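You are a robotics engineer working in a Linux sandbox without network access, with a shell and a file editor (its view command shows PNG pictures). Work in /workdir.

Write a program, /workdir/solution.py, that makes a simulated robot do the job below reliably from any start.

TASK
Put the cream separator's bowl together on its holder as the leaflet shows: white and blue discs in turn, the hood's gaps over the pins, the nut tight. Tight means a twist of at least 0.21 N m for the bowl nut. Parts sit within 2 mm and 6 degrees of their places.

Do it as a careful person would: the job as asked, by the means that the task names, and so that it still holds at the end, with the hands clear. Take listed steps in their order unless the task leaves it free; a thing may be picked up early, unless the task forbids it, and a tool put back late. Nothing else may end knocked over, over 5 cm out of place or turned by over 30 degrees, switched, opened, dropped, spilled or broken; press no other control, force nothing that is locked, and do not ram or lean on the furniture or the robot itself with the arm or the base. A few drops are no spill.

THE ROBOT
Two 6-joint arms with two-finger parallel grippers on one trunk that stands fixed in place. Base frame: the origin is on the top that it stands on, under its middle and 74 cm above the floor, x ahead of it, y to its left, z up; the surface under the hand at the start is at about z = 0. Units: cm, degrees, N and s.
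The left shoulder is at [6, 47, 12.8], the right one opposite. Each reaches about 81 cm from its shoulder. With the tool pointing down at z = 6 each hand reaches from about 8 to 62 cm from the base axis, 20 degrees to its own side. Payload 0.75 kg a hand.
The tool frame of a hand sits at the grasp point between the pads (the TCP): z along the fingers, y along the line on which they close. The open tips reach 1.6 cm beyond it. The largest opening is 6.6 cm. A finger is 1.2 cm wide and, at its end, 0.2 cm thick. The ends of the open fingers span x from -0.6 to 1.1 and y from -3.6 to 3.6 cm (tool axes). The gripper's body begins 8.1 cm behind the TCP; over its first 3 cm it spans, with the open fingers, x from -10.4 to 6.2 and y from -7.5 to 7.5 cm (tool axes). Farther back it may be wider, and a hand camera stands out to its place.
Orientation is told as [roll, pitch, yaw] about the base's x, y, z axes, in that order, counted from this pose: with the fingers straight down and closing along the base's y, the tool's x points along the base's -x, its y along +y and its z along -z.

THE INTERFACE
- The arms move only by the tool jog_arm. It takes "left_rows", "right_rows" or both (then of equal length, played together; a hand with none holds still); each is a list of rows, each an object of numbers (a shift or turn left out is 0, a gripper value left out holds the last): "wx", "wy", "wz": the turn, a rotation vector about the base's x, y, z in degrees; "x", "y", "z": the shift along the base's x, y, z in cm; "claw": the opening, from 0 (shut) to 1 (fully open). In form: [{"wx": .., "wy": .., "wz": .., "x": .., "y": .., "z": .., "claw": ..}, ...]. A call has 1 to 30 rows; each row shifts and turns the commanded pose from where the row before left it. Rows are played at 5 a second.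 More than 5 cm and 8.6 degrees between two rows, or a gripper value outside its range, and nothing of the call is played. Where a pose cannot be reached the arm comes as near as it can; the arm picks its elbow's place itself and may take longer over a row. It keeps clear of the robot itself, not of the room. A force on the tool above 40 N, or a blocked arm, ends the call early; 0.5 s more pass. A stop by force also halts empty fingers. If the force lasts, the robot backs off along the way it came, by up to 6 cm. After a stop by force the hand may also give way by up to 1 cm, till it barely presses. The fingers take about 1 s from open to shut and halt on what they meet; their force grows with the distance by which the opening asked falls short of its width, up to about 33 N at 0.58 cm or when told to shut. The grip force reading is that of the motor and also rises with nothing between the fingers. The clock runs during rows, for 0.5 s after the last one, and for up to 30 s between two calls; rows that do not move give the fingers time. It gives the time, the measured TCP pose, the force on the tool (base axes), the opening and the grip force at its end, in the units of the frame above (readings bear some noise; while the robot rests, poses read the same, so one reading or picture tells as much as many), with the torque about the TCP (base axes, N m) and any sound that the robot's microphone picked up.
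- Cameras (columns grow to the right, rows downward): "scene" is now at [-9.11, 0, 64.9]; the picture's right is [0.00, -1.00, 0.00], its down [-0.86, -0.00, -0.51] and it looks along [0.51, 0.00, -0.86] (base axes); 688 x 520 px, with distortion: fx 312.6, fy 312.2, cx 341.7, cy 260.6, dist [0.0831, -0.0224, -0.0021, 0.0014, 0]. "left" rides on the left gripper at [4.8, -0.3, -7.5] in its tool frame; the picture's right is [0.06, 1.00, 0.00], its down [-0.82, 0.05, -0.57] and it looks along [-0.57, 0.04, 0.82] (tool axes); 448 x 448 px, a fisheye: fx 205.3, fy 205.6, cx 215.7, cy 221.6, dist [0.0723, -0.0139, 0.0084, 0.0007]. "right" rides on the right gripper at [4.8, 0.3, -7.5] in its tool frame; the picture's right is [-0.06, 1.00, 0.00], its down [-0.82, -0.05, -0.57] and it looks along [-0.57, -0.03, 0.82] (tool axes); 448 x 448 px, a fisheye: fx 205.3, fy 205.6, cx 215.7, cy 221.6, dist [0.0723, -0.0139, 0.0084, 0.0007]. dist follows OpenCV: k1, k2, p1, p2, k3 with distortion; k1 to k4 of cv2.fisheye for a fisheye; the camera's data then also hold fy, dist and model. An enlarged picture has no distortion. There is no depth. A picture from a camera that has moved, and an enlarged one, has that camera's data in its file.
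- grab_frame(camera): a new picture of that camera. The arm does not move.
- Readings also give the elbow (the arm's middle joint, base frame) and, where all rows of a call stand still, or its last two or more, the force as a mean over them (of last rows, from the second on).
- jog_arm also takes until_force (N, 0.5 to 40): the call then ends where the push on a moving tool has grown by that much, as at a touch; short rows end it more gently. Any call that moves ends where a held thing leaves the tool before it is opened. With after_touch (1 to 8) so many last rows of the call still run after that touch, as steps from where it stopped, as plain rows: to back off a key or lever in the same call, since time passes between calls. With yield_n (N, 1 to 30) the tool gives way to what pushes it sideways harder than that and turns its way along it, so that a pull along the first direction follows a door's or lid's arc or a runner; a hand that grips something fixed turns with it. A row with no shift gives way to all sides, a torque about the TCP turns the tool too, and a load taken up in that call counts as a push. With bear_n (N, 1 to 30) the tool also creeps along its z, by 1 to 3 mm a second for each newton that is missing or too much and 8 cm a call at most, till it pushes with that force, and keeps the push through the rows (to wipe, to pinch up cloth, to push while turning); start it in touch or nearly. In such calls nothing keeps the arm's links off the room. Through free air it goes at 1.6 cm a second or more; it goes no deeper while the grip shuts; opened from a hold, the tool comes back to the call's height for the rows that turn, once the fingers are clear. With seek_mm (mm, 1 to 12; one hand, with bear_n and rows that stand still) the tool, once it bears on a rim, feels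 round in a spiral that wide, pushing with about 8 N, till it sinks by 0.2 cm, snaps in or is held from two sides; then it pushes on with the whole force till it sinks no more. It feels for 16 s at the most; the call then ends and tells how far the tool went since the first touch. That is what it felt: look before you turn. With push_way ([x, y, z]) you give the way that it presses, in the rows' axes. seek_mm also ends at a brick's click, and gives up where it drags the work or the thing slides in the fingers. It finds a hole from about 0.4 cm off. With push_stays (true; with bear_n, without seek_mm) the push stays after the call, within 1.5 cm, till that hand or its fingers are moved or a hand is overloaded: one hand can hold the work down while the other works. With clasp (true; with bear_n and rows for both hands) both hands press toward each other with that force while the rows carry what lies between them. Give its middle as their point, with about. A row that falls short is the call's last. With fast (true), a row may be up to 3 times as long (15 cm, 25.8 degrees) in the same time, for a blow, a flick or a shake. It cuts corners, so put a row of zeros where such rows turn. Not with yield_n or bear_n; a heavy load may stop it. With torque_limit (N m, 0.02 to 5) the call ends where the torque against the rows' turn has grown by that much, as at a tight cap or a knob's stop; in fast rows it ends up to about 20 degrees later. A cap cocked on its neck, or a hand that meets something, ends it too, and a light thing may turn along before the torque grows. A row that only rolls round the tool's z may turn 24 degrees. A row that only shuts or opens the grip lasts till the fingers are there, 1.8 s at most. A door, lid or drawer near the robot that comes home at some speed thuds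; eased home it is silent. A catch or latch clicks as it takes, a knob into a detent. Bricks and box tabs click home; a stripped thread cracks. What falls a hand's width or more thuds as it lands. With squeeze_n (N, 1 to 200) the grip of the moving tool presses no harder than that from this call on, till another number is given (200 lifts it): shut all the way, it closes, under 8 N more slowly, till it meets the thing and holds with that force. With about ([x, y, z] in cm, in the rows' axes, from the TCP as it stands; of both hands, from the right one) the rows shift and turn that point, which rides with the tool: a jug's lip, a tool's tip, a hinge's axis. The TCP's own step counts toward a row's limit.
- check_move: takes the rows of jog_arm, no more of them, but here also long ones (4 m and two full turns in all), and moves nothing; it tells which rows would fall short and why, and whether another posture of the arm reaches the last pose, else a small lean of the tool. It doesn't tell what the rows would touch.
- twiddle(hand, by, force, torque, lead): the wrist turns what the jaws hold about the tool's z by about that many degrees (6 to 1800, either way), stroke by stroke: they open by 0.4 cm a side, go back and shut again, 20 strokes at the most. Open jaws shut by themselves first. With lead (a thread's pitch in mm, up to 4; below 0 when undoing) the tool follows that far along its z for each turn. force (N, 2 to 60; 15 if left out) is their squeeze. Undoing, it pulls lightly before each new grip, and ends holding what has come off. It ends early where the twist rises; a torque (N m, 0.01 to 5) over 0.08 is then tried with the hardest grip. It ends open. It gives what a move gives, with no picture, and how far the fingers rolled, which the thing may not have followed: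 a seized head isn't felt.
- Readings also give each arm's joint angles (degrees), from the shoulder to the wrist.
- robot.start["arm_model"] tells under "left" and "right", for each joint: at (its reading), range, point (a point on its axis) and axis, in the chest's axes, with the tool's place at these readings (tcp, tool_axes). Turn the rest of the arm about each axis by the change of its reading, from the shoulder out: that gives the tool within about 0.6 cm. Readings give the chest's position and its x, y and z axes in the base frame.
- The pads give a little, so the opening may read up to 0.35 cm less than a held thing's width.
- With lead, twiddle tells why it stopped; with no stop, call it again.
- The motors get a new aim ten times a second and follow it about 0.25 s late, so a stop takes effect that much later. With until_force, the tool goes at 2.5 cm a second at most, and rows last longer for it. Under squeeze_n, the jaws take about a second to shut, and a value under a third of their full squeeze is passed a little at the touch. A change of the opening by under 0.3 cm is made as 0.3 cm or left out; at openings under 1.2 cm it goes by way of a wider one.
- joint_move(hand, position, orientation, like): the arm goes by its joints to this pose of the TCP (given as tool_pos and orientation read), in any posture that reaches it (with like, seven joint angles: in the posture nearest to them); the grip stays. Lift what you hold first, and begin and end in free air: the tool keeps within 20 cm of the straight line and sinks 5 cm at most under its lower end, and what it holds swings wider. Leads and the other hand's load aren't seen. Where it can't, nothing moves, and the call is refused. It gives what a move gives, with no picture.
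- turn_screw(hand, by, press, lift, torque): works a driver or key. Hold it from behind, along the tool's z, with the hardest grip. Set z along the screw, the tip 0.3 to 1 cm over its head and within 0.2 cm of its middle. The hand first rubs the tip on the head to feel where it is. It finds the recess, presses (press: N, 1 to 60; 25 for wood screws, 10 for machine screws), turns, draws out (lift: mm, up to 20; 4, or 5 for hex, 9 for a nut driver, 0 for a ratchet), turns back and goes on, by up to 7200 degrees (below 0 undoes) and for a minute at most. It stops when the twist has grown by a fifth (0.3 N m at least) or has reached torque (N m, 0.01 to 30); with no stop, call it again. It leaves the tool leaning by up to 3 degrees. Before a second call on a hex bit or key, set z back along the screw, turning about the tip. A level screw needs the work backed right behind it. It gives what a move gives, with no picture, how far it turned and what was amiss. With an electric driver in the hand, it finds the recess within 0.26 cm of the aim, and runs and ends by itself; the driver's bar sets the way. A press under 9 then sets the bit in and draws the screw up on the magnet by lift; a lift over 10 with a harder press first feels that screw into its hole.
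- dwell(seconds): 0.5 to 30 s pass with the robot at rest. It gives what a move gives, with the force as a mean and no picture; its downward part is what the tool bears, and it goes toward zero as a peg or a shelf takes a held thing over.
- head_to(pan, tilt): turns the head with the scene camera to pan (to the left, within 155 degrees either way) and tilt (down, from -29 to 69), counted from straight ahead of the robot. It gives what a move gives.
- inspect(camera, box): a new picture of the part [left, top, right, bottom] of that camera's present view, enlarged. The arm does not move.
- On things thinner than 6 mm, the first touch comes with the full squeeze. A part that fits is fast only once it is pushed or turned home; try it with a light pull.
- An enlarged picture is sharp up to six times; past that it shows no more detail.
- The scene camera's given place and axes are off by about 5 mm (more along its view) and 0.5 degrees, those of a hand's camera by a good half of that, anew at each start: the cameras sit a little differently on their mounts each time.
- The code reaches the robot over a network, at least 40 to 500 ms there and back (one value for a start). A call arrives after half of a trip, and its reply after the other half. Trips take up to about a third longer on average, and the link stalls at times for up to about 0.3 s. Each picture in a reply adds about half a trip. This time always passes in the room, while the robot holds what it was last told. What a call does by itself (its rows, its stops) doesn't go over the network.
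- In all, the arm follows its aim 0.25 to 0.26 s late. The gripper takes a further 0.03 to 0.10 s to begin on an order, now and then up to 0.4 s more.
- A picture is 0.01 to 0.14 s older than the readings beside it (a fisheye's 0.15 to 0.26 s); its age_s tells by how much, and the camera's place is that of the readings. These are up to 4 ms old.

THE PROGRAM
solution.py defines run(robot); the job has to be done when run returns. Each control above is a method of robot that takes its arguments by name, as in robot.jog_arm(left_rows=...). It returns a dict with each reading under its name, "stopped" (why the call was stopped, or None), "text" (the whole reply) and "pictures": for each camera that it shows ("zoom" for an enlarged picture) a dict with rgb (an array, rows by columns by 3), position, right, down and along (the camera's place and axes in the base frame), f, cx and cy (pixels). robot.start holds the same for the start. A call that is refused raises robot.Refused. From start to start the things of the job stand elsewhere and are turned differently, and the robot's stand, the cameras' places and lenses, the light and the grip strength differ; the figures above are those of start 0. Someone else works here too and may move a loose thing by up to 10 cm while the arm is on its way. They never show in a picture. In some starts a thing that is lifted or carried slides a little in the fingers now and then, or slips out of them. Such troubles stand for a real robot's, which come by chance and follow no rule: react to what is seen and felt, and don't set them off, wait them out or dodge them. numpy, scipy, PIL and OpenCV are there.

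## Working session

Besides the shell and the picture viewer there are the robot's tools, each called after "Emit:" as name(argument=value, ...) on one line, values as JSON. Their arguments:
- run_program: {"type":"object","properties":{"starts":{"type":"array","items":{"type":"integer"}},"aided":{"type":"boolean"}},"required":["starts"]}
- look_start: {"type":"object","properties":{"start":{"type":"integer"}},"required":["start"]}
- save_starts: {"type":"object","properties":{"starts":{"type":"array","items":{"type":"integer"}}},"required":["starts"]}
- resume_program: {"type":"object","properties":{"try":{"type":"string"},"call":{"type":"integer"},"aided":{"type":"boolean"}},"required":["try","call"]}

Start 0 reads:
t: 0.0
left_tool_pos: [36.48, 20.26, 21.5]
left_orientation: [0.8, 0.9, -0.2]
left_wrist_force: [0.7, -0.5, 0.0]
left_wrist_torque: [0.03, 0.02, 0.02]
left_opening: 6.6
left_finger_force: 0.0
left_joint angles: [41.2, 9.8, 0.0, 79.9, 0.0, 91.6, 41.0]
left_elbow: [14.31, 39.8, 41.31]
right_tool_pos: [33.41, -10.78, 21.47]
right_orientation: [-0.9, 0.8, 0.5]
right_wrist_force: [-0.5, -1.3, -0.2]
right_wrist_torque: [0.02, -0.02, 0.03]
right_opening: 6.6
right_finger_force: 0.0
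right_joint angles: [52.8, 20.2, 0.0, 64.9, 0.1, 96.1, 52.3]
right_elbow: [15.59, -34.3, 38.91]
chest position: [0.02, 0.0, 12.79]
chest axes: [[1.0, 0.0, 0.0], [0.0, 1.0, 0.0], [0.0, 0.0, 1.0]]
head pan, tilt: [0.0, 59.6]
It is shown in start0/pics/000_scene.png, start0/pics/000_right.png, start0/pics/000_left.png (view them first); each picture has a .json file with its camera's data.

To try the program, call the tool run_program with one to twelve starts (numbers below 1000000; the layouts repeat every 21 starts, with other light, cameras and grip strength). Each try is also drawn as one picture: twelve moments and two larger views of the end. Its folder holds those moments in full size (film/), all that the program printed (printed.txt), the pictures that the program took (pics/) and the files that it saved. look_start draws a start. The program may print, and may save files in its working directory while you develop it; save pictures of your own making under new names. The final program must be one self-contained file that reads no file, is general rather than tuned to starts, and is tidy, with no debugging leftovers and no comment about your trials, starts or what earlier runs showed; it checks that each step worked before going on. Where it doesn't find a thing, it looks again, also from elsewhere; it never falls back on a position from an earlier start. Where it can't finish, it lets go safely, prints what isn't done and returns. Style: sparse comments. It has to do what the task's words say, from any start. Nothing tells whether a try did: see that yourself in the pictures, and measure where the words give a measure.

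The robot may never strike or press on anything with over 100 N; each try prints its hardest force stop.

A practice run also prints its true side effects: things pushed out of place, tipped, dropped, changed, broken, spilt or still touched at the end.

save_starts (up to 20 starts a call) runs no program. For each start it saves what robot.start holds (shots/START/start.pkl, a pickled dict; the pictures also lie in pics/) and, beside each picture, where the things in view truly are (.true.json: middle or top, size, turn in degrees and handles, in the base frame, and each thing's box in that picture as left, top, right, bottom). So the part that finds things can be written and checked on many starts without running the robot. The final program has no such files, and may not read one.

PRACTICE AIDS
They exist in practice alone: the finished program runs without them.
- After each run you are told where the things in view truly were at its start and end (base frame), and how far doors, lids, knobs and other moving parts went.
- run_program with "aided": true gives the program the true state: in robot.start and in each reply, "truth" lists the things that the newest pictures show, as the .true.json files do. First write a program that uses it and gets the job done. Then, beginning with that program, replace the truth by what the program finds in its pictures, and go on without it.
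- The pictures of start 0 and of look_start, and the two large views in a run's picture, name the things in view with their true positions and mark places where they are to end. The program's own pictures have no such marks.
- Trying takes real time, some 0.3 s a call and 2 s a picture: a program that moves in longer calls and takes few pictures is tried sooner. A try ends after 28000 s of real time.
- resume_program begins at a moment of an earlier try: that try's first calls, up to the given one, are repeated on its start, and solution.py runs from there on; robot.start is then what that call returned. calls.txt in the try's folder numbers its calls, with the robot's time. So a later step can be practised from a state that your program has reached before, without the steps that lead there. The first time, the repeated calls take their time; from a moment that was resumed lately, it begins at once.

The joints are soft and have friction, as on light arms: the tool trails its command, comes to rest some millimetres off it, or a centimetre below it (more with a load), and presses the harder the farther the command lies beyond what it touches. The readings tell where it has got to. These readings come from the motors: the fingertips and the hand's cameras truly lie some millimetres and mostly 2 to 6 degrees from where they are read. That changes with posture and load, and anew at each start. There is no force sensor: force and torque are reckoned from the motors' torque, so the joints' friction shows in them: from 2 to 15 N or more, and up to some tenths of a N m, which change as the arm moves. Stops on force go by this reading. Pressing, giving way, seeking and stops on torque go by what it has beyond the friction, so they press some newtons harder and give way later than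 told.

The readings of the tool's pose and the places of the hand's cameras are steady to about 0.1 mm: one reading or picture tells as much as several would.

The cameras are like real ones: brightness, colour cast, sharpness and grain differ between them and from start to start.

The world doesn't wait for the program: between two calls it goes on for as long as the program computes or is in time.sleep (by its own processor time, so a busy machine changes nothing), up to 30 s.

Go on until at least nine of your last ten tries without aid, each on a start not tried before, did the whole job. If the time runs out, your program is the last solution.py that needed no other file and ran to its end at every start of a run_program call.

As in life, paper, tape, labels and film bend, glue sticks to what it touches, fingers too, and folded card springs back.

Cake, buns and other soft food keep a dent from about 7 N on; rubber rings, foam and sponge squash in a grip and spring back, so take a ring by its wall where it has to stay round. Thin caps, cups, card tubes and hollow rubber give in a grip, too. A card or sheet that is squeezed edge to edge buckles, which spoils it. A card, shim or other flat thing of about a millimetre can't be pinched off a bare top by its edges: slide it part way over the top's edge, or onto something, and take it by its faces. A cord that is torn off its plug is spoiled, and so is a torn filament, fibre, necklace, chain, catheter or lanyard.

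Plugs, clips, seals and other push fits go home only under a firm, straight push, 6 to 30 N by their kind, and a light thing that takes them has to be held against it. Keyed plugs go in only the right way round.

```bash
cd /workdir; ls -laR . | head -50; cat start0/pics/*.json; nproc; free -g; python3 -c "import cv2, scipy, numpy; print(cv2.__version__, scipy.__version__, numpy.__version__)"; python3 --version
```

```text
.:
total 16
drwxr-xr-x  4 agent agent 4096 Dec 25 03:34 .
drwxr-xr-x 22 root  root  4096 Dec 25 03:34 ..
drwxr-xr-x  2 agent agent 4096 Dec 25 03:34 pics
drwxr-xr-x  3 agent agent 4096 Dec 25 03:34 start0

./pics:
total 8
drwxr-xr-x 2 agent agent 4096 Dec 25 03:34 .
drwxr-xr-x 4 agent agent 4096 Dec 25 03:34 ..

./start0:
total 12
drwxr-xr-x 3 agent agent 4096 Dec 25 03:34 .
drwxr-xr-x 4 agent agent 4096 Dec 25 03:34 ..
drwxr-xr-x 2 agent agent 4096 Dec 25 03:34 pics

./start0/pics:
total 1188
drwxr-xr-x 2 agent agent   4096 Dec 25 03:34 .
drwxr-xr-x 3 agent agent   4096 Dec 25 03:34 ..
-rw-r--r-- 1 agent agent    270 Jan  1  1970 000_left.json
-rw-r--r-- 1 agent agent 291807 Jan  1  1970 000_left.png
-rw-r--r-- 1 agent agent    273 Jan  1  1970 000_right.json
-rw-r--r-- 1 agent agent 318991 Jan  1  1970 000_right.png
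-rw-r--r-- 1 agent agent    268 Jan  1  1970 000_scene.json
-rw-r--r-- 1 agent agent 578008 Jan  1  1970 000_scene.png
{"position": [31.94, 19.9, 29.13], "right": [-0.0563, 0.9983, 0.0172], "down": [0.8262, 0.0368, 0.5621], "along": [0.5605, 0.0459, -0.8269], "f": 205.3, "cx": 215.7, "cy": 221.6, "fy": 205.6, "dist": [0.0723, -0.0139, 0.0084, 0.0007], "model": "fisheye", "age_s": 0.224}{"position": [28.82, -10.32, 29.05], "right": [0.051, 0.9986, -0.0154], "down": [0.8254, -0.0334, 0.5636], "along": [0.5622, -0.0414, -0.8259], "f": 205.3, "cx": 215.7, "cy": 221.6, "fy": 205.6, "dist": [0.0723, -0.0139, 0.0084, 0.0007], "model": "fisheye", "age_s": 0.215}{"position": [-9.11, 0.0, 64.9], "right": [0.0007, -1.0, 0.0], "down": [-0.8623, -0.0006, -0.5064], "along": [0.5064, 0.0003, -0.8623], "f": 312.6, "cx": 341.7, "cy": 260.6, "fy": 312.2, "dist": [0.0831, -0.0224, -0.0021, 0.0014, 0], "model": "radial", "age_s": 0.043}2
               total        used        free      shared  buff/cache   available
Mem:               3           0           3           0           0           3
Swap:              0           0           0
4.12.0 1.16.1 2.3.5
Python 3.13.15
```

View /workdir/start0/pics/000_scene.png

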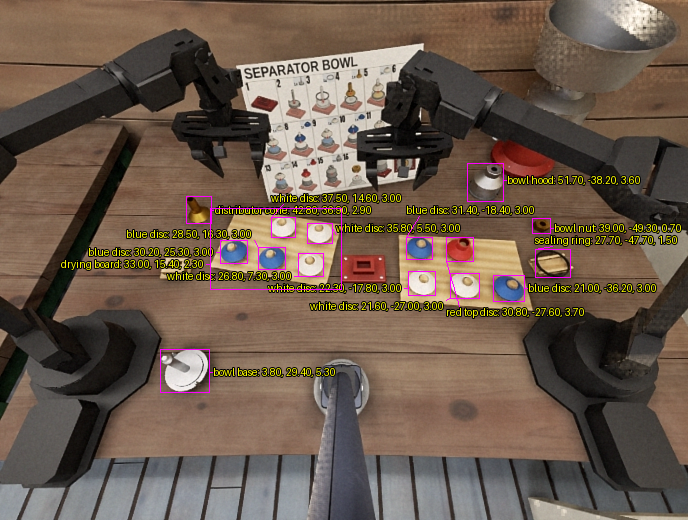

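View /workdir/start0/pics/000_right.png

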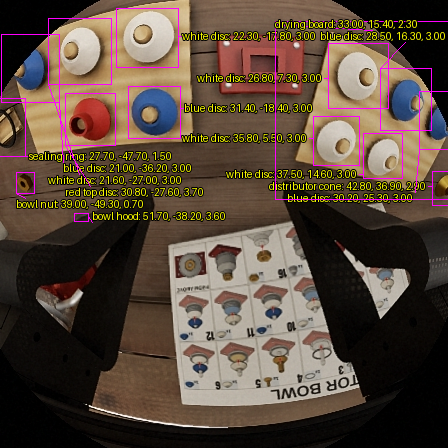

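View /workdir/start0/pics/000_left.png

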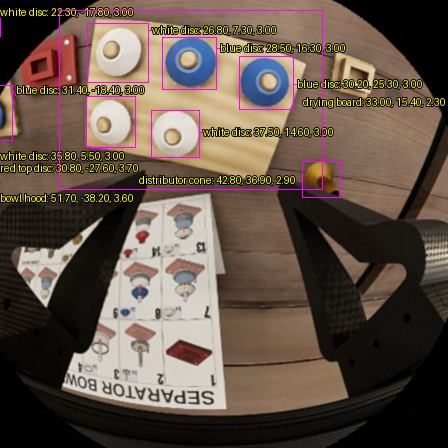

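Emit:
save_starts(starts=[0,1,2,3,4,5,6,7,8,9,10,11,12,13,14,15,16,17,18,19])

```text
shots/0: start.pkl, pics/000_scene.true.json, pics/000_right.true.json, pics/000_left.true.json
shots/1: start.pkl, pics/000_scene.true.json, pics/000_right.true.json, pics/000_left.true.json
shots/2: start.pkl, pics/000_scene.true.json, pics/000_right.true.json, pics/000_left.true.json
shots/3: start.pkl, pics/000_scene.true.json, pics/000_right.true.json, pics/000_left.true.json
shots/4: start.pkl, pics/000_scene.true.json, pics/000_right.true.json, pics/000_left.true.json
shots/5: start.pkl, pics/000_scene.true.json, pics/000_right.true.json, pics/000_left.true.json
shots/6: start.pkl, pics/000_scene.true.json, pics/000_right.true.json, pics/000_left.true.json
shots/7: start.pkl, pics/000_scene.true.json, pics/000_right.true.json, pics/000_left.true.json
shots/8: start.pkl, pics/000_scene.true.json, pics/000_right.true.json, pics/000_left.true.json
shots/9: start.pkl, pics/000_scene.true.json, pics/000_right.true.json, pics/000_left.true.json
shots/10: start.pkl, pics/000_scene.true.json, pics/000_right.true.json, pics/000_left.true.json
shots/11: start.pkl, pics/000_scene.true.json, pics/000_right.true.json, pics/000_left.true.json
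shots/12: start.pkl, pics/000_scene.true.json, pics/000_right.true.json, pics/000_left.true.json
shots/13: start.pkl, pics/000_scene.true.json, pics/000_right.true.json, pics/000_left.true.json
shots/14: start.pkl, pics/000_scene.true.json, pics/000_right.true.json, pics/000_left.true.json
shots/15: start.pkl, pics/000_scene.true.json, pics/000_right.true.json, pics/000_left.true.json
shots/16: start.pkl, pics/000_scene.true.json, pics/000_right.true.json, pics/000_left.true.json
shots/17: start.pkl, pics/000_scene.true.json, pics/000_right.true.json, pics/000_left.true.json
shots/18: start.pkl, pics/000_scene.true.json, pics/000_right.true.json, pics/000_left.true.json
shots/19: start.pkl, pics/000_scene.true.json, pics/000_right.true.json, pics/000_left.true.json
```

Emit:
look_start(start=1)

```text
t: 0.0
left_tool_pos: [31.85, 15.37, 28.54]
left_orientation: [0.9, 0.8, -0.2]
left_wrist_force: [0.2, -0.1, -0.4]
left_wrist_torque: [0.0, 0.01, -0.02]
left_opening: 6.61
left_finger_force: 0.1
left_joint angles: [50.7, 12.4, 0.0, 62.7, 0.0, 106.1, 50.4]
left_elbow: [13.8, 37.5, 40.79]
right_tool_pos: [26.98, -10.13, 26.71]
right_orientation: [-1.0, 0.6, 0.5]
right_wrist_force: [-0.2, 0.0, -0.2]
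right_wrist_torque: [0.0, 0.0, 0.01]
right_opening: 6.61
right_finger_force: 0.0
right_joint angles: [60.4, 15.0, 0.0, 62.6, 0.1, 103.6, 59.8]
right_elbow: [12.72, -35.18, 40.2]
chest position: [0.0, -0.01, 12.8]
chest axes: [[1.0, 0.0, 0.0], [0.0, 1.0, 0.0], [0.0, 0.0, 1.0]]
head pan, tilt: [-7.3, 50.1]
pictures: runs/002_start1/pics/000_scene.png, runs/002_start1/pics/000_right.png, runs/002_start1/pics/000_left.png
```

```bash
cd /workdir; ls shots/0 shots/0/pics; cat shots/0/pics/000_scene.true.json; echo; python3 -c "
import pickle
d=pickle.load(open('shots/0/start.pkl','rb'))
for k,v in d.items():
    if k=='pictures':
        for c,p in v.items(): print(c,{a:(b.shape if hasattr(b,'shape') else b) for a,b in p.items()})
    else: print(k,':',v)
"
```

```text
shots/0:
pics
start.pkl

shots/0/pics:
000_left.json
000_left.png
000_left.true.json
000_right.json
000_right.png
000_right.true.json
000_scene.json
000_scene.png
000_scene.true.json
{"time_s": 0.0, "things": [{"name": "bowl base", "centre": [3.8, 29.4, 5.3], "size": [8.2, 7.6, 10.6], "yaw": 47.0, "tilt": 0, "foot_top_z": [0.0, 10.6], "box": [160, 349, 209, 392]}, {"name": "sealing ring", "centre": [27.7, -47.7, 1.5], "size": [7.1, 7.1, 0.4], "yaw": -79.0, "tilt": 0, "foot_top_z": [1.3, 1.7], "box": [535, 249, 570, 277]}, {"name": "distributor cone", "centre": [42.8, 36.9, 2.9], "size": [5.5, 5.5, 5.7], "yaw": -19.0, "tilt": 0, "foot_top_z": [0.0, 5.7], "box": [186, 196, 211, 223]}, {"name": "white disc", "centre": [26.8, 7.3, 3.0], "size": [6.0, 6.0, 2.0], "yaw": -101.0, "tilt": 0, "foot_top_z": [2.0, 4.0], "box": [298, 253, 323, 276]}, {"name": "blue disc", "centre": [21.0, -36.2, 3.0], "size": [6.0, 6.0, 2.0], "yaw": -94.0, "tilt": 0, "foot_top_z": [2.0, 4.0], "box": [493, 275, 524, 301]}, {"name": "white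 disc", "centre": [35.8, 5.5, 3.0], "size": [6.0, 6.0, 2.0], "yaw": -101.0, "tilt": 0, "foot_top_z": [2.0, 4.0], "box": [307, 223, 332, 243]}, {"name": "blue disc", "centre": [28.5, 16.3, 3.0], "size": [6.0, 6.0, 2.0], "yaw": -101.0, "tilt": 0, "foot_top_z": [2.0, 4.0], "box": [258, 247, 285, 269]}, {"name": "white disc", "centre": [21.6, -27.0, 3.0], "size": [6.0, 6.0, 2.0], "yaw": -94.0, "tilt": 0, "foot_top_z": [2.0, 4.0], "box": [450, 273, 479, 298]}, {"name": "blue disc", "centre": [31.4, -18.4, 3.0], "size": [6.0, 6.0, 2.0], "yaw": -94.0, "tilt": 0, "foot_top_z": [2.0, 4.0], "box": [406, 237, 432, 259]}, {"name": "white disc", "centre": [22.3, -17.8, 3.0], "size": [6.0, 6.0, 2.0], "yaw": -94.0, "tilt": 0, "foot_top_z": [2.0, 4.0], "box": [408, 271, 435, 295]}, {"name": "blue disc", "centre": [30.2, 25.3, 3.0], "size": [6.0, 6.0, 2.0], "yaw": -101.0, "tilt": 0, "foot_top_z": [2.0, 4.0], "box": [220, 240, 247, 263]}, {"name": "white disc", "centre": [37.5, 14.6, 3.0], "size": [6.0, 6.0, 2.0], "yaw": -101.0, "tilt": 0, "foot_top_z": [2.0, 4.0], "box": [271, 217, 295, 237]}, {"name": "red top disc", "centre": [30.8, -27.6, 3.7], "size": [6.0, 6.0, 3.4], "yaw": -94.0, "tilt": 0, "foot_top_z": [2.0, 5.4], "box": [446, 237, 473, 261]}, {"name": "bowl hood", "centre": [51.7, -38.2, 3.6], "size": [8.0, 7.9, 7.2], "yaw": 53.0, "tilt": 0, "foot_top_z": [0.0, 7.2], "box": [467, 163, 503, 201]}, {"name": "bowl nut", "centre": [39.0, -49.3, 0.7], "size": [3.0, 3.5, 1.3], "yaw": 87.0, "tilt": 0, "foot_top_z": [0.0, 1.3], "box": [532, 218, 550, 233]}, {"name": "drying board", "centre": [33.0, 15.4, 2.3], "size": [27.6, 18.0, 4.5], "yaw": -101.0, "tilt": 0, "foot_top_z": [0.0, 4.5], "box": [210, 208, 341, 289]}]}
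stopped : None
text : t: 0.0
left_tool_pos: [36.48, 20.26, 21.5]
left_orientation: [0.8, 0.9, -0.2]
left_wrist_force: [0.7, -0.5, 0.0]
left_wrist_torque: [0.03, 0.02, 0.02]
left_opening: 6.6
left_finger_force: 0.0
left_joint angles: [41.2, 9.8, 0.0, 79.9, 0.0, 91.6, 41.0]
left_elbow: [14.31, 39.8, 41.31]
right_tool_pos: [33.41, -10.78, 21.47]
right_orientation: [-0.9, 0.8, 0.5]
right_wrist_force: [-0.5, -1.3, -0.2]
right_wrist_torque: [0.02, -0.02, 0.03]
right_opening: 6.6
right_finger_force: 0.0
right_joint angles: [52.8, 20.2, 0.0, 64.9, 0.1, 96.1, 52.3]
right_elbow: [15.59, -34.3, 38.91]
chest position: [0.02, 0.0, 12.79]
chest axes: [[1.0, 0.0, 0.0], [0.0, 1.0, 0.0], [0.0, 0.0, 1.0]]
head pan, tilt: [0.0, 59.6]
t : 0.0
left_tool_pos : [36.48, 20.26, 21.5]
left_orientation : [0.8, 0.9, -0.2]
left_wrist_force : [0.7, -0.5, 0.0]
left_wrist_torque : [0.03, 0.02, 0.02]
left_opening : 6.6
left_finger_force : 0.0
left_joint angles : [41.2, 9.8, 0.0, 79.9, 0.0, 91.6, 41.0]
left_elbow : [14.31, 39.8, 41.31]
right_tool_pos : [33.41, -10.78, 21.47]
right_orientation : [-0.9, 0.8, 0.5]
right_wrist_force : [-0.5, -1.3, -0.2]
right_wrist_torque : [0.02, -0.02, 0.03]
right_opening : 6.6
right_finger_force : 0.0
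right_joint angles : [52.8, 20.2, 0.0, 64.9, 0.1, 96.1, 52.3]
right_elbow : [15.59, -34.3, 38.91]
chest position : [0.02, 0.0, 12.79]
chest axes : [[1.0, 0.0, 0.0], [0.0, 1.0, 0.0], [0.0, 0.0, 1.0]]
head pan, tilt : [0.0, 59.6]
scene {'position': (3,), 'right': (3,), 'down': (3,), 'along': (3,), 'f': 312.6, 'cx': 341.7, 'cy': 260.6, 'fy': 312.2, 'dist': (5,), 'model': 'radial', 'age_s': 0.043, 'rgb': (520, 688, 3)}
right {'position': (3,), 'right': (3,), 'down': (3,), 'along': (3,), 'f': 205.3, 'cx': 215.7, 'cy': 221.6, 'fy': 205.6, 'dist': (4,), 'model': 'fisheye', 'age_s': 0.215, 'rgb': (448, 448, 3)}
left {'position': (3,), 'right': (3,), 'down': (3,), 'along': (3,), 'f': 205.3, 'cx': 215.7, 'cy': 221.6, 'fy': 205.6, 'dist': (4,), 'model': 'fisheye', 'age_s': 0.224, 'rgb': (448, 448, 3)}
arm_model : {'left': {'at': [41.24, 9.85, 0.0, 79.87, 0.0, 91.57, 40.98], 'range': [[-175.0, 175.0], [-104.0, 70.0], [0.0, 0.0], [2.0, 178.0], [-175.0, 175.0], [-105.0, 126.0], [-175.0, 175.0]], 'point': [[6.0, 47.0, -4.8], [6.0, 47.0, 0.0], [6.0, 47.0, 0.0], [14.27, 39.75, 28.54], [29.31, 26.57, 28.64], [36.83, 19.97, 28.69], [36.65, 20.13, 18.22]], 'axis': [[0.0, 0.0, -1.0], [0.6592, 0.7519, 0.0], [0.0, 0.0, 0.0], [0.6592, 0.7519, 0.0], [-0.7519, 0.6592, -0.005], [0.6592, 0.7519, 0.0], [0.0169, -0.0149, 0.9997]], 'slides': [False, False, False, False, False, False, False], 'tcp': [36.5, 20.27, 8.72], 'tool_axes': [[-0.9999, 0.0036, 0.0161], [0.0038, 0.9999, 0.0148], [-0.0161, 0.0149, -0.9998]]}, 'right': {'at': [52.81, 20.23, 0.0, 64.89, 0.14, 96.12, 52.29], 'range': [[-175.0, 175.0], [-104.0, 70.0], [0.0, 0.0], [2.0, 178.0], [-175.0, 175.0], [-105.0, 126.0], [-175.0, 175.0]], 'point': [[6.0, -47.0, -4.8], [6.0, -47.0, 0.0], [6.0, -47.0, 0.0], [15.65, -34.28, 26.09], [27.69, -18.41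, 27.79], [33.72, -10.47, 28.65], [33.56, -10.64, 18.17]], 'axis': [[0.0, 0.0, 1.0], [-0.7967, 0.6044, 0.0], [0.0, 0.0, 0.0], [-0.7967, 0.6044, 0.0], [0.6022, 0.7938, 0.0851], [-0.7968, 0.6043, 0.0023], [-0.0149, -0.0158, -0.9998]], 'slides': [False, False, False, False, False, False, False], 'tcp': [33.42, -10.79, 8.68], 'tool_axes': [[-0.9999, -0.0085, 0.0143], [-0.0087, 0.9998, -0.0157], [-0.0141, -0.0158, -0.9998]]}}
```

View /workdir/runs/002_start1/pics/000_scene.png

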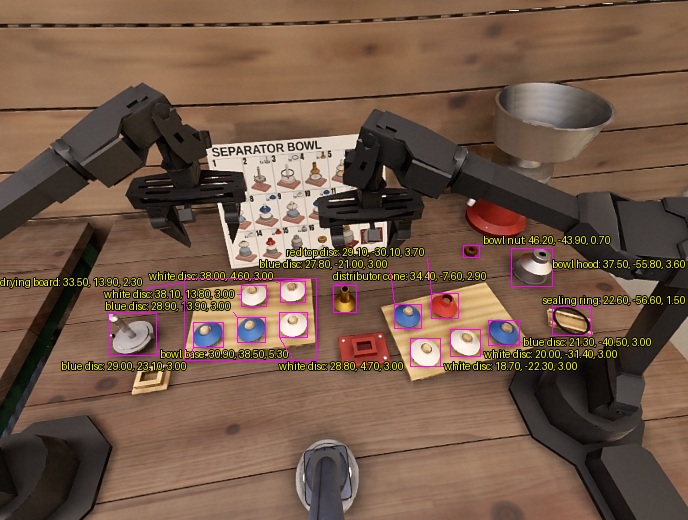

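```bash
cd /workdir; cat > sheet.py <<'E'
import pickle, numpy as np, cv2, json
ims=[]
for s in range(20):
    d=pickle.load(open(f'shots/{s}/start.pkl','rb'))
    im=d['pictures']['scene']['rgb'].copy()
    cv2.putText(im,str(s),(5,30),0,1,(255,255,0),2)
    ims.append(im)
    print(s,d['head pan, tilt'],d['left_tool_pos'],d['right_tool_pos'],d['pictures']['scene']['position'])
    t=json.load(open(f'shots/{s}/pics/000_scene.true.json'))
    for th in t['things']:
        if 'disc' not in th['name'] or 'red' in th['name']: print('   ',th['name'],th['centre'],th['size'],th['yaw'],th['tilt'])
    print('   ',[(th['name'][0],th['centre'][:2]) for th in t['things'] if 'disc' in th['name']])
for k in range(5):
    a=np.vstack([np.hstack(ims[4*k:4*k+2]),np.hstack(ims[4*k+2:4*k+4])])
    cv2.imwrite(f'pics/sheet{k}.png',a[...,::-1])
E
python3 sheet.py
```

```text
0 [0.0, 59.6] [36.48, 20.26, 21.5] [33.41, -10.78, 21.47] [-9.11  0.   64.9 ]
    bowl base [3.8, 29.4, 5.3] [8.2, 7.6, 10.6] 47.0 0
    sealing ring [27.7, -47.7, 1.5] [7.1, 7.1, 0.4] -79.0 0
    distributor cone [42.8, 36.9, 2.9] [5.5, 5.5, 5.7] -19.0 0
    red top disc [30.8, -27.6, 3.7] [6.0, 6.0, 3.4] -94.0 0
    bowl hood [51.7, -38.2, 3.6] [8.0, 7.9, 7.2] 53.0 0
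    bowl nut [39.0, -49.3, 0.7] [3.0, 3.5, 1.3] 87.0 0
    drying board [33.0, 15.4, 2.3] [27.6, 18.0, 4.5] -101.0 0
    [('w', [26.8, 7.3]), ('b', [21.0, -36.2]), ('w', [35.8, 5.5]), ('b', [28.5, 16.3]), ('w', [21.6, -27.0]), ('b', [31.4, -18.4]), ('w', [22.3, -17.8]), ('b', [30.2, 25.3]), ('w', [37.5, 14.6]), ('r', [30.8, -27.6])]
1 [-7.3, 50.1] [31.85, 15.37, 28.54] [26.98, -10.13, 26.71] [-8.14 -1.01 66.13]
    bowl base [30.9, 38.5, 5.3] [8.2, 7.6, 10.6] -97.0 0
    sealing ring [22.6, -56.6, 1.5] [7.1, 7.1, 0.4] -117.0 0
    distributor cone [34.4, -7.6, 2.9] [5.5, 5.5, 5.7] 27.0 0
    red top disc [29.1, -30.1, 3.7] [6.0, 6.0, 3.4] -82.0 0
    bowl hood [37.5, -55.8, 3.6] [8.0, 7.9, 7.2] 73.0 0
    bowl nut [46.2, -43.9, 0.7] [3.0, 3.5, 1.3] -29.0 0
    drying board [33.5, 13.9, 2.3] [27.6, 18.0, 4.5] -91.0 0
    [('w', [28.8, 4.7]), ('b', [21.3, -40.5]), ('w', [38.0, 4.6]), ('b', [28.9, 13.9]), ('w', [20.0, -31.4]), ('b', [27.8, -21.0]), ('w', [18.7, -22.3]), ('b', [29.0, 23.1]), ('w', [38.1, 13.8]), ('r', [29.1, -30.1])]
2 [-5.2, 54.1] [32.93, 12.73, 26.52] [32.12, -14.43, 21.53] [-8.52 -0.68 65.59]
    bowl base [14.4, 30.0, 5.5] [8.2, 7.6, 10.6] 121.0 12
    sealing ring [27.5, -51.9, 1.5] [7.1, 7.1, 0.4] -88.0 0
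    distributor cone [13.3, 8.2, 2.9] [5.5, 5.5, 5.7] -16.0 0
    red top disc [29.3, -27.3, 3.7] [6.0, 6.0, 3.4] -87.0 0
    bowl hood [41.2, -25.3, 3.6] [8.0, 7.9, 7.2] -166.0 0
    bowl nut [42.8, -42.6, 0.7] [3.0, 3.5, 1.3] 74.0 0
    drying board [24.7, -27.5, 2.3] [27.6, 18.0, 4.5] -87.0 0
    [('w', [28.2, 8.8]), ('b', [20.6, -36.9]), ('w', [37.4, 9.3]), ('b', [27.6, 18.0]), ('w', [20.1, -27.7]), ('b', [28.8, -18.1]), ('w', [19.6, -18.6]), ('b', [27.1, 27.1]), ('w', [36.8, 18.5]), ('r', [29.3, -27.3])]
3 [9.4, 64.6] [34.17, 36.54, 23.91] [28.64, -0.58, 21.32] [-9.81  1.02 64.33]
    bowl base [24.0, 53.7, 5.3] [8.2, 7.6, 10.6] -178.0 0
    sealing ring [19.8, -39.4, 1.5] [7.1, 7.1, 0.4] -118.0 0
    distributor cone [41.1, 41.2, 3.4] [5.5, 5.5, 5.7] 152.0 12
    red top disc [33.4, -16.0, 3.7] [6.0, 6.0, 3.4] -93.0 0
    bowl hood [37.8, -27.9, 4.3] [8.0, 7.9, 7.2] -79.0 11
    bowl nut [47.3, -36.3, 0.7] [3.0, 3.5, 1.3] -22.0 0
    drying board [28.9, -15.8, 2.3] [27.6, 18.0, 4.5] -93.0 0
    [('w', [25.9, 17.7]), ('b', [23.8, -24.8]), ('w', [34.9, 16.2]), ('b', [27.4, 26.8]), ('w', [24.3, -15.6]), ('b', [33.9, -6.8]), ('w', [24.7, -6.4]), ('b', [29.0, 35.9]), ('w', [36.5, 25.2]), ('r', [33.4, -16.0])]
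4 [-8.5, 52.8] [32.58, 13.52, 21.49] [32.72, -13.07, 23.5] [-8.44 -1.13 65.76]
    bowl base [43.4, 29.9, 5.3] [8.2, 7.6, 10.6] -148.0 0
    sealing ring [28.4, -49.9, 1.5] [7.1, 7.1, 0.4] -72.0 0
    distributor cone [45.8, 13.2, 2.9] [5.5, 5.5, 5.7] -52.0 0
    red top disc [27.8, -27.0, 3.7] [6.0, 6.0, 3.4] -84.0 0
    bowl hood [44.4, -16.7, 3.6] [8.0, 7.9, 7.2] -111.0 0
    bowl nut [41.9, -42.7, 0.7] [3.0, 3.5, 1.3] -1.0 0
    drying board [23.1, 15.7, 2.3] [27.6, 18.0, 4.5] -82.0 0
    [('w', [19.8, 6.0]), ('b', [19.6, -37.0]), ('w', [28.9, 7.3]), ('b', [18.5, 15.1]), ('w', [18.7, -27.9]), ('b', [27.0, -17.8]), ('w', [17.8, -18.7]), ('b', [17.2, 24.2]), ('w', [27.6, 16.4]), ('r', [27.8, -27.0])]
5 [-4.5, 65.3] [36.31, 20.7, 21.57] [28.33, -5.0, 26.5] [-9.83 -0.48 64.24]
    bowl base [43.0, 45.5, 5.3] [8.2, 7.6, 10.6] -8.0 0
    sealing ring [28.4, -52.0, 1.5] [7.1, 7.1, 0.4] -88.0 0
    distributor cone [2.7, 29.1, 2.9] [5.5, 5.5, 5.7] 1.0 0
    red top disc [30.6, -25.4, 3.7] [6.0, 6.0, 3.4] -76.0 0
    bowl hood [45.6, -54.2, 3.6] [8.0, 7.9, 7.2] 134.0 0
    bowl nut [49.0, -21.5, 0.7] [3.0, 3.5, 1.3] -67.0 0
    drying board [28.5, 16.0, 2.3] [27.6, 18.0, 4.5] -101.0 0
    [('w', [22.2, 7.9]), ('b', [24.0, -36.6]), ('w', [31.2, 6.1]), ('b', [24.0, 16.9]), ('w', [21.7, -27.7]), ('b', [28.4, -16.5]), ('w', [19.5, -18.8]), ('b', [25.8, 25.9]), ('w', [33.0, 15.1]), ('r', [30.6, -25.4])]
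6 [-6.8, 61.3] [32.95, 12.56, 21.51] [31.99, -14.69, 21.54] [-9.36 -0.79 64.7 ]
    bowl base [37.6, 36.8, 5.3] [8.2, 7.6, 10.6] 47.0 0
    sealing ring [23.8, -54.1, 1.5] [7.1, 7.1, 0.4] -96.0 0
    distributor cone [36.8, 14.5, 2.9] [5.5, 5.5, 5.7] -114.0 0
    red top disc [30.2, -32.7, 3.7] [6.0, 6.0, 3.4] -90.0 0
    bowl hood [43.6, -32.0, 3.6] [8.0, 7.9, 7.2] 161.0 0
    bowl nut [3.2, -19.0, 0.7] [3.0, 3.5, 1.3] 35.0 0
    drying board [20.9, 12.3, 2.3] [27.6, 18.0, 4.5] -84.0 0
    [('w', [17.3, 2.7]), ('b', [21.0, -41.9]), ('w', [26.5, 3.6]), ('b', [16.3, 11.8]), ('w', [21.0, -32.7]), ('b', [30.2, -23.5]), ('w', [21.0, -23.5]), ('b', [15.4, 21.0]), ('w', [25.5, 12.8]), ('r', [30.2, -32.7])]
7 [4.2, 50.1] [28.67, 20.86, 30.44] [39.46, -46.89, 20.2] [-8.11  0.58 66.12]
    bowl base [21.9, 47.4, 5.5] [8.2, 7.6, 10.6] -24.0 11
    sealing ring [27.9, -47.7, 1.5] [7.1, 7.1, 0.4] -95.0 0
    distributor cone [43.3, 28.4, 2.9] [5.5, 5.5, 5.7] -30.0 0
    red top disc [34.7, -22.8, 3.7] [6.0, 6.0, 3.4] -90.0 0
    bowl hood [49.8, -41.4, 3.6] [8.0, 7.9, 7.2] -100.0 0
    bowl nut [48.2, -11.8, 0.7] [3.0, 3.5, 1.3] -93.0 0
    ring rest [27.9, -47.7, 0.7] [8.0, 4.4, 1.3] -95.0 0
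    [('w', [18.2, 14.6]), ('b', [25.5, -31.9]), ('w', [27.3, 13.8]), ('b', [19.0, 23.7]), ('w', [25.5, -22.7]), ('b', [34.8, -13.6]), ('w', [25.6, -13.5]), ('b', [19.8, 32.9]), ('w', [28.1, 22.9]), ('r', [34.7, -22.8])]
8 [-6.1, 61.8] [30.33, 18.32, 28.09] [34.03, -8.65, 21.39] [-9.41 -0.71 64.64]
    bowl base [41.4, 39.2, 5.3] [8.2, 7.6, 10.6] 14.0 0
    sealing ring [22.1, -50.5, 1.5] [7.1, 7.1, 0.4] -85.0 0
    distributor cone [12.0, 23.8, 2.9] [5.5, 5.5, 5.7] -148.0 0
    red top disc [35.2, -27.7, 3.7] [6.0, 6.0, 3.4] -90.0 0
    bowl hood [36.1, -5.5, 3.6] [8.0, 7.9, 7.2] 84.0 0
    bowl nut [40.4, -48.6, 0.7] [3.0, 3.5, 1.3] -30.0 0
    drying board [30.6, -27.7, 2.3] [27.6, 18.0, 4.5] -90.0 0
    [('w', [31.7, 8.0]), ('b', [26.0, -36.9]), ('w', [40.9, 7.8]), ('b', [31.8, 17.2]), ('w', [26.0, -27.7]), ('b', [35.2, -18.5]), ('w', [26.0, -18.5]), ('b', [32.0, 26.4]), ('w', [41.0, 17.0]), ('r', [35.2, -27.7])]
9 [-6.4, 60.2] [34.01, 9.4, 23.74] [37.01, -19.19, 21.57] [-9.22 -0.76 64.83]
    bowl base [26.3, 44.3, 5.3] [8.2, 7.6, 10.6] -5.0 0
    sealing ring [30.9, -54.9, 1.5] [7.1, 7.1, 0.4] -60.0 0
    distributor cone [43.7, 14.4, 2.9] [5.5, 5.5, 5.7] -88.0 0
    red top disc [30.2, -32.7, 3.7] [6.0, 6.0, 3.4] -90.0 0
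    bowl hood [33.4, -11.6, 3.6] [8.0, 7.9, 7.2] 7.0 0
    leaflet [53.4, -14.7, 13.3] [42.0, 19.3, 26.5] -77.0 0
    drying board [22.0, 12.0, 2.3] [27.6, 18.0, 4.5] -102.0 0
    [('w', [15.6, 4.0]), ('b', [21.0, -41.9]), ('w', [24.6, 2.0]), ('b', [17.5, 13.0]), ('w', [21.0, -32.7]), ('b', [30.2, -23.5]), ('w', [21.0, -23.5]), ('b', [19.5, 22.0]), ('w', [26.5, 11.0]), ('r', [30.2, -32.7])]
10 [16.5, 61.1] [32.6, 34.39, 24.13] [39.51, -47.02, 23.43] [-9.57  1.9  64.71]
    bowl base [17.4, 55.6, 5.3] [8.2, 7.6, 10.6] -113.0 0
    sealing ring [39.1, -37.5, 1.5] [7.1, 7.1, 0.4] -111.0 0
    distributor cone [36.7, 43.5, 3.4] [5.5, 5.5, 5.7] -144.0 12
    red top disc [35.0, -16.5, 3.7] [6.0, 6.0, 3.4] -90.0 0
    bowl hood [46.5, -18.5, 3.6] [8.0, 7.9, 7.2] -61.0 0
    bowl nut [14.8, -33.0, 0.7] [3.0, 3.5, 1.3] 153.0 0
    drying board [32.0, 26.6, 2.3] [27.6, 18.0, 4.5] -84.0 0
    [('w', [28.4, 17.0]), ('b', [25.8, -25.7]), ('w', [37.6, 18.0]), ('b', [27.4, 26.1]), ('w', [25.8, -16.5]), ('b', [34.9, -7.3]), ('w', [25.7, -7.3]), ('b', [26.4, 35.3]), ('w', [36.5, 27.2]), ('r', [35.0, -16.5])]
11 [-6.5, 64.4] [33.05, 12.53, 26.39] [29.27, -19.93, 28.63] [-9.74 -0.71 64.35]
    bowl base [12.3, 35.0, 5.2] [8.2, 7.6, 10.6] -112.0 22
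    sealing ring [18.9, -56.5, 1.5] [7.1, 7.1, 0.4] -105.0 0
    distributor cone [35.0, 32.0, 2.9] [5.5, 5.5, 5.7] -25.0 0
    red top disc [32.4, -30.6, 3.7] [6.0, 6.0, 3.4] -77.0 0
    bowl hood [31.6, -60.0, 3.6] [8.0, 7.9, 7.2] -77.0 0
    bowl nut [40.5, -54.4, 0.7] [3.0, 3.5, 1.3] 175.0 0
    drying board [30.7, 10.1, 2.3] [27.6, 18.0, 4.5] -99.0 0
    [('w', [24.7, 1.7]), ('b', [25.6, -41.7]), ('w', [33.8, 0.3]), ('b', [26.1, 10.8]), ('w', [23.5, -32.7]), ('b', [30.3, -21.7]), ('w', [21.4, -23.8]), ('b', [27.5, 19.9]), ('w', [35.2, 9.4]), ('r', [32.4, -30.6])]
12 [-5.3, 45.7] [34.89, 23.07, 21.62] [28.23, -5.14, 25.36] [-7.71 -0.77 66.76]
    bowl base [42.1, 42.7, 5.3] [8.2, 7.6, 10.6] -143.0 0
    sealing ring [26.7, -52.8, 1.5] [7.1, 7.1, 0.4] -101.0 0
    distributor cone [37.0, -4.3, 2.9] [5.5, 5.5, 5.7] 23.0 0
    red top disc [31.7, -26.2, 3.7] [6.0, 6.0, 3.4] -91.0 0
    bowl hood [41.6, -57.2, 3.6] [8.0, 7.9, 7.2] 73.0 0
    bowl nut [41.8, -13.0, 0.7] [3.0, 3.5, 1.3] 57.0 0
    drying board [27.7, 17.2, 2.3] [27.6, 18.0, 4.5] -93.0 0
    [('w', [22.6, 8.3]), ('b', [22.4, -35.3]), ('w', [31.8, 7.8]), ('b', [23.1, 17.5]), ('w', [22.5, -26.1]), ('b', [31.8, -17.0]), ('w', [22.6, -16.9]), ('b', [23.7, 26.7]), ('w', [32.3, 17.0]), ('r', [31.7, -26.2])]
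13 [-10.1, 61.6] [33.97, 9.43, 21.43] [30.23, -18.27, 25.97] [-9.45 -1.16 64.66]
    bowl base [40.7, 36.8, 5.3] [8.2, 7.6, 10.6] -124.0 0
    sealing ring [27.0, -57.3, 1.5] [7.1, 7.1, 0.4] -115.0 0
    distributor cone [37.4, 15.1, 2.9] [5.5, 5.5, 5.7] -137.0 0
    red top disc [29.8, -31.4, 3.7] [6.0, 6.0, 3.4] -84.0 0
    bowl hood [40.0, -58.6, 3.6] [8.0, 7.9, 7.2] -24.0 0
    bowl nut [45.2, -30.7, 0.7] [3.0, 3.5, 1.3] -1.0 0
    drying board [19.9, 12.4, 2.3] [27.6, 18.0, 4.5] -87.0 0
    [('w', [15.8, 3.0]), ('b', [21.6, -41.5]), ('w', [25.0, 3.4]), ('b', [15.3, 12.1]), ('w', [20.7, -32.4]), ('b', [28.9, -22.3]), ('w', [19.7, -23.2]), ('b', [14.9, 21.3]), ('w', [24.5, 12.6]), ('r', [29.8, -31.4])]
14 [-2.5, 58.0] [31.18, 16.68, 23.57] [32.62, -13.3, 21.51] [-8.94 -0.31 65.09]
    bowl base [38.6, 44.5, 5.3] [8.2, 7.6, 10.6] 162.0 0
    sealing ring [21.6, -48.1, 1.5] [7.1, 7.1, 0.4] -96.0 0
    distributor cone [43.1, 25.6, 2.9] [5.5, 5.5, 5.7] -11.0 0
    red top disc [34.0, -27.0, 3.7] [6.0, 6.0, 3.4] -97.0 0
    bowl hood [47.1, -37.1, 3.6] [8.0, 7.9, 7.2] -142.0 0
    bowl nut [37.2, -46.8, 0.7] [3.0, 3.5, 1.3] 94.0 0
    drying board [28.3, 17.3, 2.3] [27.6, 18.0, 4.5] -80.0 0
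    [('w', [25.3, 7.5]), ('b', [23.8, -35.1]), ('w', [34.3, 9.0]), ('b', [23.7, 16.6]), ('w', [24.9, -25.9]), ('b', [35.1, -17.9]), ('w', [26.0, -16.8]), ('b', [22.2, 25.6]), ('w', [32.8, 18.1]), ('r', [34.0, -27.0])]
15 [15.0, 54.5] [32.91, 43.28, 29.8] [39.48, -46.96, 20.19] [-8.79  1.92 65.53]
    bowl base [25.7, 58.7, 5.3] [8.2, 7.6, 10.6] 32.0 0
    sealing ring [13.0, -32.4, 1.5] [7.1, 7.1, 0.4] -100.0 0
    distributor cone [51.9, 30.5, 2.9] [5.5, 5.5, 5.7] 74.0 0
    red top disc [35.2, -17.7, 3.7] [6.0, 6.0, 3.4] -90.0 0
    bowl hood [43.6, -33.5, 3.6] [8.0, 7.9, 7.2] 26.0 0
    bowl nut [15.7, -19.7, 0.7] [3.0, 3.5, 1.3] 69.0 0
    bowl rest [26.5, 48.0, 1.0] [6.4, 5.2, 2.0] -90.0 0
    [('w', [19.5, 17.6]), ('b', [26.0, -26.9]), ('w', [28.7, 17.0]), ('b', [20.2, 26.7]), ('w', [26.0, -17.7]), ('b', [35.2, -8.5]), ('w', [26.0, -8.5]), ('b', [20.8, 35.9]), ('w', [29.3, 26.1]), ('r', [35.2, -17.7])]
16 [-8.5, 53.4] [33.21, 11.86, 21.49] [35.02, -22.77, 21.62] [-8.5  -1.12 65.67]
    bowl base [31.2, 36.3, 5.3] [8.2, 7.6, 10.6] -116.0 0
    sealing ring [19.0, -56.5, 1.5] [7.1, 7.1, 0.4] -68.0 0
    distributor cone [38.2, 9.9, 2.9] [5.5, 5.5, 5.7] -82.0 0
    red top disc [32.0, -33.5, 3.7] [6.0, 6.0, 3.4] -93.0 0
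    bowl hood [31.5, -48.3, 4.5] [8.0, 7.9, 7.2] -94.0 14
    bowl nut [44.5, -35.8, 0.7] [3.0, 3.5, 1.3] -89.0 0
    drying board [20.8, 11.7, 2.3] [27.6, 18.0, 4.5] -96.0 0
    [('w', [15.3, 3.0]), ('b', [22.4, -42.2]), ('w', [24.5, 2.1]), ('b', [16.3, 12.2]), ('w', [22.8, -33.0]), ('b', [32.4, -24.3]), ('w', [23.2, -23.8]), ('b', [17.2, 21.3]), ('w', [25.4, 11.2]), ('r', [32.0, -33.5])]
17 [2.3, 58.1] [30.74, 28.46, 29.38] [28.62, -1.51, 21.35] [-8.94  0.28 65.08]
    bowl base [30.0, 48.9, 5.3] [8.2, 7.6, 10.6] 35.0 0
    sealing ring [25.0, -47.7, 1.5] [7.1, 7.1, 0.4] -115.0 0
    distributor cone [44.5, 35.2, 3.6] [5.5, 5.5, 5.7] -160.0 19
    red top disc [34.2, -21.3, 3.7] [6.0, 6.0, 3.4] -91.0 0
    bowl hood [50.0, -32.2, 3.6] [8.0, 7.9, 7.2] 33.0 0
    bowl nut [36.9, -41.6, 0.7] [3.0, 3.5, 1.3] 68.0 0
    drying board [29.6, -21.3, 2.3] [27.6, 18.0, 4.5] -91.0 0
    [('w', [31.6, 12.6]), ('b', [24.8, -30.4]), ('w', [40.7, 11.3]), ('b', [33.0, 21.7]), ('w', [25.0, -21.2]), ('b', [34.4, -12.1]), ('w', [25.2, -12.0]), ('b', [34.3, 30.8]), ('w', [42.1, 20.4]), ('r', [34.2, -21.3])]
18 [-7.8, 62.3] [29.8, 19.08, 28.35] [32.35, -13.78, 21.56] [-9.5  -0.89 64.58]
    bowl base [46.1, 39.6, 5.3] [8.2, 7.6, 10.6] -175.0 0
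    sealing ring [29.0, -52.3, 1.5] [7.1, 7.1, 0.4] -94.0 0
    distributor cone [8.9, 23.1, 2.9] [5.5, 5.5, 5.7] 37.0 0
    red top disc [32.9, -27.8, 3.7] [6.0, 6.0, 3.4] -93.0 0
    bowl hood [51.3, -25.0, 3.6] [8.0, 7.9, 7.2] -137.0 0
    bowl nut [35.1, -61.8, 0.7] [3.0, 3.5, 1.3] -40.0 0
    drying board [28.3, -27.6, 2.3] [27.6, 18.0, 4.5] -93.0 0
    [('w', [32.4, 8.2]), ('b', [23.3, -36.6]), ('w', [41.6, 9.2]), ('b', [31.4, 17.3]), ('w', [23.7, -27.4]), ('b', [33.3, -18.6]), ('w', [24.1, -18.2]), ('b', [30.3, 26.4]), ('w', [40.5, 18.3]), ('r', [32.9, -27.8])]
19 [1.4, 51.3] [28.96, 20.42, 31.2] [39.46, -47.18, 20.21] [-8.2   0.19 65.96]
    bowl base [21.1, 43.3, 5.3] [8.2, 7.6, 10.6] -71.0 0
    sealing ring [24.3, -52.5, 1.5] [7.1, 7.1, 0.4] -94.0 0
    distributor cone [38.3, -7.2, 2.9] [5.5, 5.5, 5.7] 76.0 0
    red top disc [32.1, -26.1, 3.7] [6.0, 6.0, 3.4] -88.0 0
    bowl hood [44.5, -35.7, 3.6] [8.0, 7.9, 7.2] 176.0 0
    bowl nut [35.2, -48.1, 0.7] [3.0, 3.5, 1.3] -45.0 0
    ring rest [24.3, -52.5, 0.7] [8.0, 4.4, 1.3] -94.0 0
    [('w', [26.5, 9.8]), ('b', [23.2, -35.6]), ('w', [35.6, 9.4]), ('b', [26.9, 19.0]), ('w', [22.9, -26.4]), ('b', [31.9, -16.9]), ('w', [22.7, -17.2]), ('b', [27.3, 28.2]), ('w', [36.0, 18.6]), ('r', [32.1, -26.1])]
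```

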